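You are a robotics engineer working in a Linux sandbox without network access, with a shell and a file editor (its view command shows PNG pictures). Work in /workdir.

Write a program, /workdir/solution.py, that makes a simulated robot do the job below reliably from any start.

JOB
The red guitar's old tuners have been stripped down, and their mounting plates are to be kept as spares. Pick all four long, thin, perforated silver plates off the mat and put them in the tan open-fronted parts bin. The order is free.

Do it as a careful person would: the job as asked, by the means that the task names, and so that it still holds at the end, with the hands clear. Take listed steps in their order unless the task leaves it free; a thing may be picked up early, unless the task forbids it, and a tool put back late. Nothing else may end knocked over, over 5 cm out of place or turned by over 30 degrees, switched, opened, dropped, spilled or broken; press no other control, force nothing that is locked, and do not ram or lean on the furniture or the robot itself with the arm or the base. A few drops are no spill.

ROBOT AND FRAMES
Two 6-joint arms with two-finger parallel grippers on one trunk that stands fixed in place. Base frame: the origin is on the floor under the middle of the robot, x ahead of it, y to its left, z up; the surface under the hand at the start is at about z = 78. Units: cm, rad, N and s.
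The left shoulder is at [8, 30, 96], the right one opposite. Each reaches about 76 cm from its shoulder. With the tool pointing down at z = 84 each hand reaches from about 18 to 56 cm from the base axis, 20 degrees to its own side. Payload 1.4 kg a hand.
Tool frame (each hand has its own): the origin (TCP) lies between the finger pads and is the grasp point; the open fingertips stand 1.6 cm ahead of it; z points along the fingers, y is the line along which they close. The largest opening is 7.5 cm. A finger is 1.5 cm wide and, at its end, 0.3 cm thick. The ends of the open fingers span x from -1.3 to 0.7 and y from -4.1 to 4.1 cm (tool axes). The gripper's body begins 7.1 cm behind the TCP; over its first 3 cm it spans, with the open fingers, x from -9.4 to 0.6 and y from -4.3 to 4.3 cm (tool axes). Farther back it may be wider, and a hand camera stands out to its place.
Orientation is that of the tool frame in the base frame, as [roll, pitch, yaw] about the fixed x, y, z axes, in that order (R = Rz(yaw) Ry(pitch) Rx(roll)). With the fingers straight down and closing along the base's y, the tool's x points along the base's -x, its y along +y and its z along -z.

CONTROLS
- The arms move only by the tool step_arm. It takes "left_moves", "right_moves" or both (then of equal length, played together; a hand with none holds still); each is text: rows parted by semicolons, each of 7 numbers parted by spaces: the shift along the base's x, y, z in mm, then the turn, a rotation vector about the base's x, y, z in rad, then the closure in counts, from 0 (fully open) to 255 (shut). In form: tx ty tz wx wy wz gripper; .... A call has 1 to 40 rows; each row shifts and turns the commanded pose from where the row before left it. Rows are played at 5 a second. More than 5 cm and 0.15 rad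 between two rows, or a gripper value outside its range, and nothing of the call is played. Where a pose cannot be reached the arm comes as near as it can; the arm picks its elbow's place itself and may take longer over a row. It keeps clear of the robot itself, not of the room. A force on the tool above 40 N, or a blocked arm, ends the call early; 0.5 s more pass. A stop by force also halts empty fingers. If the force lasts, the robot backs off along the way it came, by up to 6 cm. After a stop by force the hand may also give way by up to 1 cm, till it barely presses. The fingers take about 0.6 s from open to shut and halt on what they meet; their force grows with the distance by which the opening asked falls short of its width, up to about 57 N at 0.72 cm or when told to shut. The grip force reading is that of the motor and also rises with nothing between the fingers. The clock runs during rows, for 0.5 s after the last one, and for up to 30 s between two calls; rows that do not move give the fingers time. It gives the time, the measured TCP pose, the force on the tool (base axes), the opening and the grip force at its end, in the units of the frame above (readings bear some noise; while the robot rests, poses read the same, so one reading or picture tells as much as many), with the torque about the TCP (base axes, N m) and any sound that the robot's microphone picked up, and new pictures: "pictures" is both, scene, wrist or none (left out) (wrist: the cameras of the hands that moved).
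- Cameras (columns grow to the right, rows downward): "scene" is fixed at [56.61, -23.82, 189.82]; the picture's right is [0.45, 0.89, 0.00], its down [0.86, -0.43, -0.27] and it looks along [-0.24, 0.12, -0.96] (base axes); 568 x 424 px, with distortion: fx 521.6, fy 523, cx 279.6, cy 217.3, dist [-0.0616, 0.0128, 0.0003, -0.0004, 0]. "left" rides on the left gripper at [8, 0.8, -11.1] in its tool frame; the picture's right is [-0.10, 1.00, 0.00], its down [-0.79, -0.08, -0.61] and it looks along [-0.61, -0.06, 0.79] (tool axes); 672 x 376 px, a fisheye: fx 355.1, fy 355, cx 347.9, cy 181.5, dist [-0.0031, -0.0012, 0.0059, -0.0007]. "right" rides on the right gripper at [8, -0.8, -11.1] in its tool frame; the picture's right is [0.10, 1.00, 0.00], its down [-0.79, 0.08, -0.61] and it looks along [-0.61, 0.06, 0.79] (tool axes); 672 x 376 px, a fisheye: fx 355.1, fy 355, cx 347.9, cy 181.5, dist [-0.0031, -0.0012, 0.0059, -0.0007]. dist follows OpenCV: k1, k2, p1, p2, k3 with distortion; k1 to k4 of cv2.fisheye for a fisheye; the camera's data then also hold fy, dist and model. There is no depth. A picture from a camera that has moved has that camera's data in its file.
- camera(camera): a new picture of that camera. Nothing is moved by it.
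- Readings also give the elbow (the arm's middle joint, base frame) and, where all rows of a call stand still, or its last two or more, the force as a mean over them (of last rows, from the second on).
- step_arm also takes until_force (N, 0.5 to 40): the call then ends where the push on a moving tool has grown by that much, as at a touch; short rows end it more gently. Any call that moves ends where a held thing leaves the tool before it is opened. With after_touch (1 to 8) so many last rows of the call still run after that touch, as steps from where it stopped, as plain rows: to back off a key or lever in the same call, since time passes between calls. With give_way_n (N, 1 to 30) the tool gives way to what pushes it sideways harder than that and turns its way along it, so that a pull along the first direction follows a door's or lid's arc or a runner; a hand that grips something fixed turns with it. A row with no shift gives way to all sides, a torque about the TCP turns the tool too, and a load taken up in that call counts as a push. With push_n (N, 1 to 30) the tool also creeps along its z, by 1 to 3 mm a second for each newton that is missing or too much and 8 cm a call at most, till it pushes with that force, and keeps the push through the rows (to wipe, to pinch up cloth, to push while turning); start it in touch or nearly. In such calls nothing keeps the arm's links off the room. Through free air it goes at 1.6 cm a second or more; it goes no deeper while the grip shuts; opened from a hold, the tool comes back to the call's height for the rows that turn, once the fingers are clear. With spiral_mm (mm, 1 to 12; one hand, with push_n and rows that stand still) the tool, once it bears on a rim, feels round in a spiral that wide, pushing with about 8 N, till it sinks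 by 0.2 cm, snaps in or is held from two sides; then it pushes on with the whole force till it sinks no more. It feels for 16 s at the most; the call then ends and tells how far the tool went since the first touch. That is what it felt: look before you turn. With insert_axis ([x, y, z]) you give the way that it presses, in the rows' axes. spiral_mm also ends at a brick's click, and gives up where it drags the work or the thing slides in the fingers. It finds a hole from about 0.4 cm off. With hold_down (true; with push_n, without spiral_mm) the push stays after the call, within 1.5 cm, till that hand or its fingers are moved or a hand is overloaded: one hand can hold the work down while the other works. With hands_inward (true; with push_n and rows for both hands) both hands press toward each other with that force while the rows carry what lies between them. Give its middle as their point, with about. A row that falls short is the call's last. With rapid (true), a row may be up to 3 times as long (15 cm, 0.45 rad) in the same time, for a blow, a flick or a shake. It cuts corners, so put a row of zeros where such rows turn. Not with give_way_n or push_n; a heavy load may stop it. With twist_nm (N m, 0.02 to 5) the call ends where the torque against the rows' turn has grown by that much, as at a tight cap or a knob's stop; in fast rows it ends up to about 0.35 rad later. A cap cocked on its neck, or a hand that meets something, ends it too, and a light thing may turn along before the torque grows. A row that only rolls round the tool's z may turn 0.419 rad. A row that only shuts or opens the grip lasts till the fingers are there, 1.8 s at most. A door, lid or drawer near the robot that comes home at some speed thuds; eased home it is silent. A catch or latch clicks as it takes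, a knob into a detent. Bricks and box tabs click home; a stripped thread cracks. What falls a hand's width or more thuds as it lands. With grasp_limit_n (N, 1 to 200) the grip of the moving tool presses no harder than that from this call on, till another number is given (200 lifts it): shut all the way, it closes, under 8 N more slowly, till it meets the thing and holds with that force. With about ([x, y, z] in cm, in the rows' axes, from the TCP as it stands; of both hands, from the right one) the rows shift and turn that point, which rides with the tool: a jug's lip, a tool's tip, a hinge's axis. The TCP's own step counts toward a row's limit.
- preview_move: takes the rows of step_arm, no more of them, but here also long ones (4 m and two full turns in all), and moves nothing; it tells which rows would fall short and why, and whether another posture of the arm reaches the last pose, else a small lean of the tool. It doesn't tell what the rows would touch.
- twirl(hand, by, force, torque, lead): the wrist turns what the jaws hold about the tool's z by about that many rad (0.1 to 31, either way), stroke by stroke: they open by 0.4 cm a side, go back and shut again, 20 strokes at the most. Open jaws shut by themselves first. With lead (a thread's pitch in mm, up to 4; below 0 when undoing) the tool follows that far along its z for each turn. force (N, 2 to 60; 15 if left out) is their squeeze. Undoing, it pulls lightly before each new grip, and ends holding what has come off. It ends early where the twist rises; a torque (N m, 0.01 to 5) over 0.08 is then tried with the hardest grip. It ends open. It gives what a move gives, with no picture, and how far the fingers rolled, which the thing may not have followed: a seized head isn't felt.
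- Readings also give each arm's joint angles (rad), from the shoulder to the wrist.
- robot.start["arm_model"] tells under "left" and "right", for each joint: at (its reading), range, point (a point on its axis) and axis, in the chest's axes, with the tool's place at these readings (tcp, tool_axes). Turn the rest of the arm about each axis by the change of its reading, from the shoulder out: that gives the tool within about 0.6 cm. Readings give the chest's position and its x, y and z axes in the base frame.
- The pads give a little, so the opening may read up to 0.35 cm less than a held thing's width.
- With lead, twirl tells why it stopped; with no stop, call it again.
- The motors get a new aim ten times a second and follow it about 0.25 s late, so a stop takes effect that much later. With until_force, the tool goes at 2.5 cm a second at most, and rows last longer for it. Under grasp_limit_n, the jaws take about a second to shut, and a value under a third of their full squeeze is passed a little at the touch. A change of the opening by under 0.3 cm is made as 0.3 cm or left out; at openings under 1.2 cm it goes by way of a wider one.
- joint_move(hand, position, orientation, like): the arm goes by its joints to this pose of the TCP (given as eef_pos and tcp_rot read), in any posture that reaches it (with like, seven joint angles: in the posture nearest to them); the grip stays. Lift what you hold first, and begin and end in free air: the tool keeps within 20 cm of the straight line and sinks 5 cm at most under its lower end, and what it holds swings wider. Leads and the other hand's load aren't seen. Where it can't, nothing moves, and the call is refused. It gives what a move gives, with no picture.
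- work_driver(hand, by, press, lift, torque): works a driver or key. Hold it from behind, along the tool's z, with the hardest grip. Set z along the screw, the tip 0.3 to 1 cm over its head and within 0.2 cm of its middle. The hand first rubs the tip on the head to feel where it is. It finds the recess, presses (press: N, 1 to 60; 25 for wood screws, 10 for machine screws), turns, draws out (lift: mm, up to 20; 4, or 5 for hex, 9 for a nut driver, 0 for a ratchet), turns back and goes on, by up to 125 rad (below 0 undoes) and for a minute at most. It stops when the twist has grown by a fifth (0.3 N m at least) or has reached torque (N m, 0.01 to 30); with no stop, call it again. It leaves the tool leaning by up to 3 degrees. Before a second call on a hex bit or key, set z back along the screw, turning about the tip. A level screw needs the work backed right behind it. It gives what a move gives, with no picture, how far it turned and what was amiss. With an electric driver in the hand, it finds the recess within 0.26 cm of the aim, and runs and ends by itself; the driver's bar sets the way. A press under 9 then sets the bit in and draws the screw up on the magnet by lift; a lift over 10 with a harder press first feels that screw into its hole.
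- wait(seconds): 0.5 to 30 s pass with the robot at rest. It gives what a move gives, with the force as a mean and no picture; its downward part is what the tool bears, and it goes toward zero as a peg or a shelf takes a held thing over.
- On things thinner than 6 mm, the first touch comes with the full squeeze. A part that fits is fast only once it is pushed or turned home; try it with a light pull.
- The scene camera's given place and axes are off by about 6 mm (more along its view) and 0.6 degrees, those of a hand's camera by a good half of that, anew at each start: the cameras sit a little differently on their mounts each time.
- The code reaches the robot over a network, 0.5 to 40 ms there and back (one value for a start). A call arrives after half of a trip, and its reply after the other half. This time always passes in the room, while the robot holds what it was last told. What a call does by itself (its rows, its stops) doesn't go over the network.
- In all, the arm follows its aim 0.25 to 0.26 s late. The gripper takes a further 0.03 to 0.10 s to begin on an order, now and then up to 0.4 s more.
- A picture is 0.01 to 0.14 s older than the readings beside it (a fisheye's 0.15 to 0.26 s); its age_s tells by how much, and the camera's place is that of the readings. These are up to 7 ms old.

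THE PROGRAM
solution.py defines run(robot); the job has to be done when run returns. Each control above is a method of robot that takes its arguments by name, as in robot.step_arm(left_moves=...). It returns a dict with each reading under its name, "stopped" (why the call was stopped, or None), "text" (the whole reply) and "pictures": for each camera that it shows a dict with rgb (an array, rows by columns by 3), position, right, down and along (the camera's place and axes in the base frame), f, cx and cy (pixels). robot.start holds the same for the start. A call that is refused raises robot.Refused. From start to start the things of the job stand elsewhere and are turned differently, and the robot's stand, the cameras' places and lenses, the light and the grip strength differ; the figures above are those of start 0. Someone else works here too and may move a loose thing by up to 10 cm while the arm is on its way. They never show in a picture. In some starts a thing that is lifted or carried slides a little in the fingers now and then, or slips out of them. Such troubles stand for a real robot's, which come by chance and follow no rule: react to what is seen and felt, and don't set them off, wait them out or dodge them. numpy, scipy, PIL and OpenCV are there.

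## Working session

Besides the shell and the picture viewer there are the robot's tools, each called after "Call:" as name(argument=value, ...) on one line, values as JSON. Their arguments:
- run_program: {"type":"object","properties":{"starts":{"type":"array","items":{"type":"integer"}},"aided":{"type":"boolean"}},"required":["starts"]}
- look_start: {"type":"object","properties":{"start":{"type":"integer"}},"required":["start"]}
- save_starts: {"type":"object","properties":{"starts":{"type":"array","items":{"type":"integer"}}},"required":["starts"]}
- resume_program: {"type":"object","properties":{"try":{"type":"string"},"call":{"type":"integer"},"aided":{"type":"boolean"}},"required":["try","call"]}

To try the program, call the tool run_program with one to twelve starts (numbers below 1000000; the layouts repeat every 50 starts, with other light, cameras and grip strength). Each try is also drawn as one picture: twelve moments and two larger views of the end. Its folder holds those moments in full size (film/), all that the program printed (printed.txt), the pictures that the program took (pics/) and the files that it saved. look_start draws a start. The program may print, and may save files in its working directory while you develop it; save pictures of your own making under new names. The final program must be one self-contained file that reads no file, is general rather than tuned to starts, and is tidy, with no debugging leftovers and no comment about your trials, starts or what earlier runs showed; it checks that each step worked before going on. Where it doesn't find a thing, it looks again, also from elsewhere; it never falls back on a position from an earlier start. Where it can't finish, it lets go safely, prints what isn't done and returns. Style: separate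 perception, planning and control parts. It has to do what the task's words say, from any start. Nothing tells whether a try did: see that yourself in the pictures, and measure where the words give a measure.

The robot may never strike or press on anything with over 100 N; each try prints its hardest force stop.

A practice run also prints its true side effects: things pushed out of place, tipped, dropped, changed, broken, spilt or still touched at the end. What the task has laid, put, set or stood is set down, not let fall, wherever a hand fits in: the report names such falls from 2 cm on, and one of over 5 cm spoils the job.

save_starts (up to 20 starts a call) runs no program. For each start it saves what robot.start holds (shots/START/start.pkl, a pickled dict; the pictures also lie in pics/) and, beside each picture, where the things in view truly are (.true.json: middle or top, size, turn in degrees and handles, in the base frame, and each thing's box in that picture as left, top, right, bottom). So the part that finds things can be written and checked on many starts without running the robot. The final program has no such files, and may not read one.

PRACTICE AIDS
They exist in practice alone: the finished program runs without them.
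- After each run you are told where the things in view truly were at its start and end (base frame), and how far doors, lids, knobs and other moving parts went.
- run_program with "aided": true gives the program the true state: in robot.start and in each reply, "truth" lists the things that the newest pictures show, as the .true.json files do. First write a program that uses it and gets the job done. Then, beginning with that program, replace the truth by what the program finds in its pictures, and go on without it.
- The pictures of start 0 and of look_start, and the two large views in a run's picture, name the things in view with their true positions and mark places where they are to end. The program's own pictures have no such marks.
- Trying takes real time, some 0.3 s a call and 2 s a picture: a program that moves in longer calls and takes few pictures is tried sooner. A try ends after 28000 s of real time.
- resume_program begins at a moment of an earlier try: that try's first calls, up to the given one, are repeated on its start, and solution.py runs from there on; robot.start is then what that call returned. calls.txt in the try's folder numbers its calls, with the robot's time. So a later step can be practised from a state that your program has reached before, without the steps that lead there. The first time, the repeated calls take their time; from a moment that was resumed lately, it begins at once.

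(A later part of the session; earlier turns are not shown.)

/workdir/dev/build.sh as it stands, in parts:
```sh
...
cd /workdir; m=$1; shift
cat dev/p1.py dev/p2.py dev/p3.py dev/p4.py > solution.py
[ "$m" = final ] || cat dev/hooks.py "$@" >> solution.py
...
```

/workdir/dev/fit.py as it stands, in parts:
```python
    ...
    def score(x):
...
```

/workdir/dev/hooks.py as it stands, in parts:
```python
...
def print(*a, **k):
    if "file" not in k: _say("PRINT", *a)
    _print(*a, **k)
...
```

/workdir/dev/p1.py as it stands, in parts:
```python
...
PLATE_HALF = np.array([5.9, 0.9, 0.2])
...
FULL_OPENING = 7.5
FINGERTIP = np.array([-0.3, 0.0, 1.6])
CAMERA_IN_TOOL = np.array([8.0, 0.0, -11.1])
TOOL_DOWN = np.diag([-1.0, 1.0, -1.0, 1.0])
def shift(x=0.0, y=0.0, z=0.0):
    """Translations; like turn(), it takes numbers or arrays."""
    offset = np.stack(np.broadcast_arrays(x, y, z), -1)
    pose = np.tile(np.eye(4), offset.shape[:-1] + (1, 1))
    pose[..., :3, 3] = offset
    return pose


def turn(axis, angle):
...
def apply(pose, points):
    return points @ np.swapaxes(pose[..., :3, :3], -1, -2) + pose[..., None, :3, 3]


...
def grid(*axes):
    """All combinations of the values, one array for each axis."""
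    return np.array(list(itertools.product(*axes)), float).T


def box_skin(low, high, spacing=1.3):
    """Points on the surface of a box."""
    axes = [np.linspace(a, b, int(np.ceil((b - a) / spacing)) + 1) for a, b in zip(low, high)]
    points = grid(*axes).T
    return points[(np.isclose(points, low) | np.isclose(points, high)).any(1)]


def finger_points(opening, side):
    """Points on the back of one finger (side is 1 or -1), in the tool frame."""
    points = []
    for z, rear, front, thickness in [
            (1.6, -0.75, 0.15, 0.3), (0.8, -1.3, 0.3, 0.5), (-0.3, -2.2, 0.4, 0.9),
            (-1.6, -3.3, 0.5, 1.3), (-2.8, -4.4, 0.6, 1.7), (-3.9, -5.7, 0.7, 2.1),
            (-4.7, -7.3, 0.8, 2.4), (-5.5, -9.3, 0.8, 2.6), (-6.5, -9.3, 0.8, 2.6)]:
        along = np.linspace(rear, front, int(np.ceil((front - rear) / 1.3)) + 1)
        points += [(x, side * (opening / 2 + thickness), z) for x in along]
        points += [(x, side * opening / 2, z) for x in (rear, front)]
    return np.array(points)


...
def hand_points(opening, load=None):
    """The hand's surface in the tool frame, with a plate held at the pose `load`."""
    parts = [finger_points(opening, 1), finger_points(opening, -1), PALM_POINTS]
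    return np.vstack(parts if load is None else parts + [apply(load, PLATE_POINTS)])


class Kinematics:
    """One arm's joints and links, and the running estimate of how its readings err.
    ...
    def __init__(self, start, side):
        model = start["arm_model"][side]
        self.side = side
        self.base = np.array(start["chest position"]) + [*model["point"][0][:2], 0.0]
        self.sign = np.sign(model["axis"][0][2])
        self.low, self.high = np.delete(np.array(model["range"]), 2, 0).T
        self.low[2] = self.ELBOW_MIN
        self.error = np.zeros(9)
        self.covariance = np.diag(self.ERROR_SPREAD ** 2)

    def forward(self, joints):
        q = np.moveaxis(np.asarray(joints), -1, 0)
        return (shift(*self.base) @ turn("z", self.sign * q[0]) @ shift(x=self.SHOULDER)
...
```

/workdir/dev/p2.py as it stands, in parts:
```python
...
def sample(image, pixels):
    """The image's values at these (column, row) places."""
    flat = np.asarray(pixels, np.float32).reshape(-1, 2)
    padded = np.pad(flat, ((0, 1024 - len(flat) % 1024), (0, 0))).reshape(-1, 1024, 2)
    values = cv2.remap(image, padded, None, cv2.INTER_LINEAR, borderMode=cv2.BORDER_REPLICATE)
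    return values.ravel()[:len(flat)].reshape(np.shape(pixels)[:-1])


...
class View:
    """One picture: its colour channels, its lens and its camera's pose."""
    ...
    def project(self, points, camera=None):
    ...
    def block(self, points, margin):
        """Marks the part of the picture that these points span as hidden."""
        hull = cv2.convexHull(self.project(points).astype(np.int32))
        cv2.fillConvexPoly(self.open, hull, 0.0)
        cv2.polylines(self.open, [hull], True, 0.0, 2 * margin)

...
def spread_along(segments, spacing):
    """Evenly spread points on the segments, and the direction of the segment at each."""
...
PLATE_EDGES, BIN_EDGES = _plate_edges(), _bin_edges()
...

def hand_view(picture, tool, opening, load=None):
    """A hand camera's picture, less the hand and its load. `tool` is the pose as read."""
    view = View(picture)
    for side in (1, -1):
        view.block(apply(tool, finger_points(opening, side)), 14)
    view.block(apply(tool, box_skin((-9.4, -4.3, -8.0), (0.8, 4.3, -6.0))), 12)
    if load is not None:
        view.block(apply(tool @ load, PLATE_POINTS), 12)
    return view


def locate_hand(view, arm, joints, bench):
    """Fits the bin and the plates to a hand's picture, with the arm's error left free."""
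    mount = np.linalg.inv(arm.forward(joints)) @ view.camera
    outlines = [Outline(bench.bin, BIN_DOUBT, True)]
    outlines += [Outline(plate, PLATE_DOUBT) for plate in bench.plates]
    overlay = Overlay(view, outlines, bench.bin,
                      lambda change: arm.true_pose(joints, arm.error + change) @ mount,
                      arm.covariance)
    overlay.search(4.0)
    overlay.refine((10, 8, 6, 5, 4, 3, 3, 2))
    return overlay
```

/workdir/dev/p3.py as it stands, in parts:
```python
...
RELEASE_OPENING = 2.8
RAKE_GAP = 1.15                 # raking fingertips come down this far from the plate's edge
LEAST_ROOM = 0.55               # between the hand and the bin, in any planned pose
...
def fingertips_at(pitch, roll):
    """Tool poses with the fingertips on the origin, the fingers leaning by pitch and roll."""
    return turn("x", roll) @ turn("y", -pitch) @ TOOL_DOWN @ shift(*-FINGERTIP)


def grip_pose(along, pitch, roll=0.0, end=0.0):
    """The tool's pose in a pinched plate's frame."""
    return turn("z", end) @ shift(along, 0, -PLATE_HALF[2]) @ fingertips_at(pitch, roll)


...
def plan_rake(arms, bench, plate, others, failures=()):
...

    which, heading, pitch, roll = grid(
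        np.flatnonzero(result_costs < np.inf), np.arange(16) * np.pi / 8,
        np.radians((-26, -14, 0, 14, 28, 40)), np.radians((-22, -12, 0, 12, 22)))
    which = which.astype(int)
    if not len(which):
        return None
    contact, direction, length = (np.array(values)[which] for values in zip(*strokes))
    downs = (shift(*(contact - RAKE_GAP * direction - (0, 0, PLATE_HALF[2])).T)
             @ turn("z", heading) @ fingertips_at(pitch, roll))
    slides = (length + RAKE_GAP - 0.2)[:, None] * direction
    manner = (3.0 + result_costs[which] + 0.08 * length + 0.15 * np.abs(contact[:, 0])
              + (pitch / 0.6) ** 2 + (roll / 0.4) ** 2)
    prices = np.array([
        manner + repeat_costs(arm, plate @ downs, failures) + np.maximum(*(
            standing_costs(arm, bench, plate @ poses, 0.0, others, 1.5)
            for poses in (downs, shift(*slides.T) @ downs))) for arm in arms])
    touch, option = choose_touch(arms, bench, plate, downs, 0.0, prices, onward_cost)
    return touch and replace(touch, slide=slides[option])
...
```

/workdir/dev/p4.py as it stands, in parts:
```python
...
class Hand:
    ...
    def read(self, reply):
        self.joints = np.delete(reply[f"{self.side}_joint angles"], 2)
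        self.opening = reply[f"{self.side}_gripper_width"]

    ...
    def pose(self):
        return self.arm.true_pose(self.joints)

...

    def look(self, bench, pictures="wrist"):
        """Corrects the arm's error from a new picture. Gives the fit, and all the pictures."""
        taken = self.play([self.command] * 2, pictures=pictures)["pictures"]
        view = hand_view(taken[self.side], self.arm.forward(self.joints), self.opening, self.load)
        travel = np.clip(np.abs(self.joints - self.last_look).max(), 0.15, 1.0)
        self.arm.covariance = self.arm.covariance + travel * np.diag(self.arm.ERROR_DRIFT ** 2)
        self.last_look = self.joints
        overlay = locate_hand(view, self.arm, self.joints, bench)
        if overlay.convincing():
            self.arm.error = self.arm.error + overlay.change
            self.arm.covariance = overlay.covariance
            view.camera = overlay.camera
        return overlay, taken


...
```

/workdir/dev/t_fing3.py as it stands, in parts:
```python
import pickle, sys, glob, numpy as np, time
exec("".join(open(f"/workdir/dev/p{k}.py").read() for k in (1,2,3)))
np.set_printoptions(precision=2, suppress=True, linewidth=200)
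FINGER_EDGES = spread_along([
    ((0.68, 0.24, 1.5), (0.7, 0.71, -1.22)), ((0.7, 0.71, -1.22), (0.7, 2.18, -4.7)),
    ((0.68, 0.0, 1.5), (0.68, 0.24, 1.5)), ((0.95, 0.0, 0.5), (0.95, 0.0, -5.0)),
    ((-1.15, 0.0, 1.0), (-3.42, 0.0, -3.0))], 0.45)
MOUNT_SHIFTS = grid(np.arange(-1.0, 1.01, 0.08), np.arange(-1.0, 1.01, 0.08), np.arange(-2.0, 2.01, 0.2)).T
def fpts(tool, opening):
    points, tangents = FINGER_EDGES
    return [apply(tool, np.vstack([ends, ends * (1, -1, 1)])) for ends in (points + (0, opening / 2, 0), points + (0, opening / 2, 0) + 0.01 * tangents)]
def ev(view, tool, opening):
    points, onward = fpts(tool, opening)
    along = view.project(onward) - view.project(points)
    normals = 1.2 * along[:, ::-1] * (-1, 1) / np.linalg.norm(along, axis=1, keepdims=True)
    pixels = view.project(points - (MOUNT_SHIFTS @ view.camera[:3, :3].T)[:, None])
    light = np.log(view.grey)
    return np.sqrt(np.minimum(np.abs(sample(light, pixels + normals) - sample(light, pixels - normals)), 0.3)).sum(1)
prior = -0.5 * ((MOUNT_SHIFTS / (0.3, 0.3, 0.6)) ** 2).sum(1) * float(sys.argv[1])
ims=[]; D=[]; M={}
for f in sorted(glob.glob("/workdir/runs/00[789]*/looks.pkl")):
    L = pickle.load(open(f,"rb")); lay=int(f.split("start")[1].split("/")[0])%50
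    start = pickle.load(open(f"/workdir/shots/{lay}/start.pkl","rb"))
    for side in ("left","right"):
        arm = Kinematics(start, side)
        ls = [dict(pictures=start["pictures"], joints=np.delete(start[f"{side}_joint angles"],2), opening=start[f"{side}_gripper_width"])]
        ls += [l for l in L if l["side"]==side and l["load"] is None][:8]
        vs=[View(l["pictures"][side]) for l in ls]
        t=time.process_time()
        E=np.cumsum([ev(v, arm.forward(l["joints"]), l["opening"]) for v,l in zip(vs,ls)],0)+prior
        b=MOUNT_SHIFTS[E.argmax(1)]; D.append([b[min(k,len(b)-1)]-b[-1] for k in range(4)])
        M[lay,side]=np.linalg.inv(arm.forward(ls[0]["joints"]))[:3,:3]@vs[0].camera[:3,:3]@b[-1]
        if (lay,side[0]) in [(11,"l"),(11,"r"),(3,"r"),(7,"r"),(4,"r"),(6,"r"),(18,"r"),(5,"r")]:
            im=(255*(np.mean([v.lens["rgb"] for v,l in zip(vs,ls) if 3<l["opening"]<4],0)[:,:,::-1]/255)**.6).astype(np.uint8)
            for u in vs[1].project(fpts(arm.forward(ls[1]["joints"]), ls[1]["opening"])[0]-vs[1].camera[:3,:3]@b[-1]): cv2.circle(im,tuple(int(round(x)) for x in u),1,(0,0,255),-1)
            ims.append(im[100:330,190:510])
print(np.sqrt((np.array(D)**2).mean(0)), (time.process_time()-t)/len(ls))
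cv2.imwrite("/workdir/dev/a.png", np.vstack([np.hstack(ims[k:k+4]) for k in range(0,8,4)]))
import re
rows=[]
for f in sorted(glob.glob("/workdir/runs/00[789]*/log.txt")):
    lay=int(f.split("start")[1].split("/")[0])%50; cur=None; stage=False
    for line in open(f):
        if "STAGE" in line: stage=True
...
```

```bash
cd /workdir && cp dev/p1.py dev/p1_old.py && cp dev/p2.py dev/p2_old.py && cp dev/p4.py dev/p4_old.py && python3 - <<'E'
s = open("dev/p1.py").read()
s = s.replace("FINGERTIP = np.array([-0.3, 0.0, 1.6])\n", "FINGERTIP = np.array([-0.05, 0.0, 1.5])\nTIP_HALF_WIDTH = 0.75\n")
s = s.replace('''            (1.6, -0.75, 0.15, 0.3), (0.8, -1.3, 0.3, 0.5), (-0.3, -2.2, 0.4, 0.9),
            (-1.6, -3.3, 0.5, 1.3), (-2.8, -4.4, 0.6, 1.7), (-3.9, -5.7, 0.7, 2.1),
            (-4.7, -7.3, 0.8, 2.4), (-5.5, -9.3, 0.8, 2.6), (-6.5, -9.3, 0.8, 2.6)]:
''', '''            (1.5, -0.8, 0.3), (0.8, -1.3, 0.5), (-0.3, -2.2, 0.9), (-1.6, -3.3, 1.3),
            (-2.8, -4.4, 1.7), (-3.9, -5.7, 2.1), (-4.7, -7.3, 2.4), (-5.5, -9.3, 2.6),
            (-6.5, -9.3, 2.6)]:
''').replace("    points = []\n    for z, rear, front, thickness in [", "    points, front = [], FINGERTIP[0] + TIP_HALF_WIDTH\n    for z, rear, thickness in [")
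s = s.replace('''        self.low[2] = self.ELBOW_MIN
        self.error = np.zeros(9)
''', '''        self.low[2] = self.ELBOW_MIN
        self.forget_error()

    def forget_error(self):
        self.error = np.zeros(9)
''')
open("dev/p1.py","w").write(s)

s = open("dev/p2.py").read()
a = s.index("def hand_view("); b = s.index("def locate_hand(")
s = s[:a] + '''FINGER_EDGES = spread_along([
    ((0.68, 0.24, 1.5), (0.7, 0.71, -1.22)), ((0.7, 0.71, -1.22), (0.7, 2.18, -4.7)),
    ((0.68, 0.0, 1.5), (0.68, 0.24, 1.5)), ((0.95, 0.0, 0.5), (0.95, 0.0, -5.0)),
    ((-1.15, 0.0, 1.0), (-3.42, 0.0, -3.0))], 0.45)


def edge_strengths(view, poses, edges):
    """How plainly each edge point shows as a step, light or dark, with the thing at each pose."""
    points, tangents = edges
    pixels = view.project(apply(poses, points))
    along = view.project(apply(poses, points + 0.01 * tangents)) - pixels
    normals = 1.2 * along[..., ::-1] * (-1, 1) / np.linalg.norm(along, axis=-1, keepdims=True)
    light = np.log(view.grey)
    step = np.abs(sample(light, pixels + normals) - sample(light, pixels - normals))
    return np.where(sample(view.open, pixels) > 0.9, np.sqrt(np.minimum(step, 0.3)), 0.25)


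def likeliest(options, scores):
    """The mean of the options around the one with the best score."""
    weights = np.exp(scores - scores.max())
    return weights @ options / weights.sum()


class HandCamera:
    """A hand's camera, which finds its true place on the hand from where it sees the fingers."""

    SHIFTS = grid(*[np.arange(-1.0, 1.01, 0.08)] * 2, np.arange(-2.0, 2.01, 0.2)).T

    def __init__(self):
        self.scores = -0.25 * ((self.SHIFTS / (0.3, 0.3, 0.6)) ** 2).sum(1)

    def learn(self, picture, tool, opening):
        view = View(picture)
        tools = shift(*(-self.SHIFTS @ view.camera[:3, :3].T).T) @ tool
        points, tangents = FINGER_EDGES
        for mirror in ((1, 1, 1), (1, -1, 1)):
            edges = (points + (0, opening / 2, 0)) * mirror, tangents * mirror
            self.scores += edge_strengths(view, tools, edges).sum(1)

    def view(self, picture, tool, opening):
        """The picture from the camera's true place, less the hand. `tool` is the pose as read."""
        view = View(picture)
        view.camera = view.camera @ shift(*likeliest(self.SHIFTS, self.scores))
        for side in (1, -1):
            view.block(apply(tool, finger_points(opening, side)), 5)
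        view.block(apply(tool, box_skin((-9.4, -4.3, -8.0), (0.8, 4.3, -6.0))), 8)
        return view


def locate_load(view, tool, load):
    """The held plate's pose in the tool frame, which may have slid or tilted in the fingers."""
    options = grid(np.arange(-4.0, 4.01, 0.1), np.arange(-0.4, 0.41, 0.1),
                   np.arange(-0.5, 0.51, 0.04)).T
    pinch = shift(apply(np.linalg.inv(load), FINGERTIP[None])[0, 0])

    def slid(along, rise, tilt):
        return load @ pinch @ turn("y", tilt) @ shift(along, 0, rise) @ np.linalg.inv(pinch)

    tops = tool @ slid(*options.T) @ shift(z=PLATE_HALF[2])
    scores = edge_strengths(view, tops, PLATE_EDGES).sum(1)
    scores -= 0.7 * np.sqrt(((options / (0.7, 0.25, 0.08)) ** 2).sum(1))
    return slid(*likeliest(options, scores))


''' + s[b:]
open("dev/p2.py","w").write(s)

s = open("dev/p3.py").read()
s = s.replace('''    """Tool poses with the fingertips on the origin, the fingers leaning by pitch and roll."""
    return turn("x", roll) @ turn("y", -pitch) @ TOOL_DOWN @ shift(*-FINGERTIP)
''', '''    """Tool poses with the fingertips standing on the origin; leaning, they stand on a corner."""
    foot = shift(-FINGERTIP[0] - TIP_HALF_WIDTH * np.tanh(pitch / 0.15), 0, -FINGERTIP[2])
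    return turn("x", roll) @ turn("y", -pitch) @ TOOL_DOWN @ foot
''')
s = s.replace('''    downs = (shift(*(contact - RAKE_GAP * direction - (0, 0, PLATE_HALF[2])).T)
             @ turn("z", heading) @ fingertips_at(pitch, roll))
''', '''    stances = turn("z", heading) @ fingertips_at(pitch, roll)
    tips = apply(stances, hand_points(0.0)[hand_points(0.0)[:, 2] > 0.5])
    ahead = np.where(tips[..., 2] < 0.6, (tips * direction[:, None]).sum(-1), 0).max(1)
    back = (RAKE_GAP + ahead)[:, None] * direction
    downs = shift(*(contact - back - (0, 0, PLATE_HALF[2])).T) @ stances
''').replace("RAKE_GAP = 1.15   ", "RAKE_GAP = 0.7    ").replace("(length + RAKE_GAP - 0.2)", "(length + RAKE_GAP + 0.25)")
open("dev/p3.py","w").write(s)
E
cat > dev/t_held.py <<'E'
import pickle, sys, glob, numpy as np
exec("".join(open(f"/workdir/dev/p{k}.py").read() for k in (1,2,3)))
np.set_printoptions(precision=2, suppress=True, linewidth=200)
ims=[]
for f in sorted(glob.glob(f"/workdir/runs/{sys.argv[1]}*/looks.pkl")):
    L = pickle.load(open(f,"rb")); lay=int(f.split("start")[1].split("/")[0])%50
    start = pickle.load(open(f"/workdir/shots/{lay}/start.pkl","rb"))
    cams={s:HandCamera() for s in ("left","right")}; n={s:0 for s in cams}; out=[]
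    for i,l in enumerate(L):
        arm = Kinematics(start, l["side"]); tool=arm.forward(l["joints"]); pic=l["pictures"][l["side"]]
        if l["load"] is None:
            n[l["side"]]+=1
            if n[l["side"]]<5: cams[l["side"]].learn(pic,tool,l["opening"])
            continue
        g=np.linalg.inv(l["load"]); pitch=np.arctan2(-g[2,0],-g[2,2]); load=l["load"]
        if sys.argv[1]<"010":
            load=np.linalg.inv(grip_pose((g@np.linalg.inv(fingertips_at(pitch,0)))[0,3],pitch))
        v = cams[l["side"]].view(pic,tool,l["opening"])
        new=locate_load(v,tool,load); d=np.linalg.inv(load)@new
        e=np.r_[d[0,3],d[2,3],np.degrees(np.arcsin(d[0,2]))]; out.append(e)
        im = v.lens["rgb"][:,:,::-1].copy()
        for P,c in ((load,(0,0,255)),(new,(0,255,0))):
          for u in v.project(apply(tool @ P @ shift(z=0.2), PLATE_EDGES[0])):
            cv2.circle(im, tuple(int(round(x)) for x in u), 0 if c[2] else 1, c, -1)
        im = im[0:330, 240:460]; cv2.putText(im, f"{lay}/{i} {e.round(1)}", (4,14), 0, 0.45, (0,255,255)); ims.append((np.linalg.norm(e/(0.4,0.4,4)),im))
    print(lay, *[e.round(1) for e in out[:6]])
ims=[i for _,i in sorted(ims,key=lambda x:-x[0])][:16]
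cv2.imwrite("/workdir/dev/a.png", np.vstack([np.hstack(ims[k:k+8]) for k in range(0,len(ims),8)]))
E
time python3 dev/t_held.py "00[789]"
```

```text
14 [ 0.6 -0.2  0.2] [0.1 0.  0.7] [ 0.3 -0.3  2.2] [ 0.2 -0.1  0.6]
13 [ 0.6 -0.2 -1. ] [-0.1  0.1 -0.1] [-0.3  0.1 -0. ] [ 0.8  0.7 11. ]
15 [ 1.1 -0.3 -2.7] [0.5 0.  0.9] [ 1.  -0.4 -2.6] [ 0.7 -0.1 -0.9] [ 0.1 -0.1  0.3] [ 0.3 -0.2 -0.8]
18 [-0.2 -0.3 -2.7] [-0.3 -0.   0.3] [ 0.   0.1 -0.4] [ 0.2 -0.1 -0. ]
19 [-0.3  0.   0.6] [-0.6  0.2  1. ] [-0.5  0.   1.3] [-0.2  0.   1. ]
4 [-0.  -0.  -0.1] [ 0.2 -0.  -0.6] [ 0.1 -0.1 -0.9] [ 0.4 -0.2 -0.8] [ 0.5 -0.4 -1.8]
0 [ 0.7  0.  -0.7] [ 0.5  0.2 -1.2] [-0.2  0.2  5.8] [-0.3  0.8  9.4]
1 [ 2.1  0.5 -6.4] [ 1.   0.5 -5.4] [ 0.5 -0.3 -1.8] [ 0.6  0.5 -6. ]
10 [-0.1 -0.3  1.6] [-0.2 -0.2  0.8] [-0.   0.1  1.7] [-0.6  0.1  1. ]
11 [-0.3  0.1  1.9] [-0.2  0.1  0.7] [-0.3  0.1  1.1] [-0.3  0.3 -0.2] [-0.1 -0.1 -4.4]
12 [0.4 0.  1. ] [ 0.6 -0.1 -1.8] [-0.   0.2  0.8] [ 0.1 -0.3 -2.1]
2 [-0.3  0.3  2.6] [-0.1  0.1  1.5] [-0.2  0.2  1.7] [ 0.1 -0.2 -1.1]
3 [-0.3  0.1  0.8] [-0.2  0.1  1.1] [0.5 0.1 1.1] [0.8 0.1 0. ]
5 [-0.5 -0.  -0.3] [ 0.3 -0.2  0.5] [ 0.2 -0.2  0.6] [-0.5 -0.  -1.1]
6 [ 0.  -0.  -1.3] [ 0.2 -0.  -0.1] [0.3 0.  1.8] [-0.   0.1  1.3] [0.2 0.  0.5] [0.3 0.1 0.6]
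7 [0.4 0.1 2.8] [1.  0.  2.3] [ 0.  -0.1  0.2] [ 0.2 -0.1 -1.9]
8 [-0.   0.1  2.3] [-0.2  0.2  4.8] [-0.9 -0.1  1.1] [-0.2  0.1  1.5] [ 0.1 -0.   1. ]
9 [-0.5  0.2  1.6] [-0.2  0.1  0.7] [-0.3 -0.1  0.6] [-0.1 -0.3 -1.4]
real	0m45.931s
user	0m43.221s
sys	0m4.995s
```

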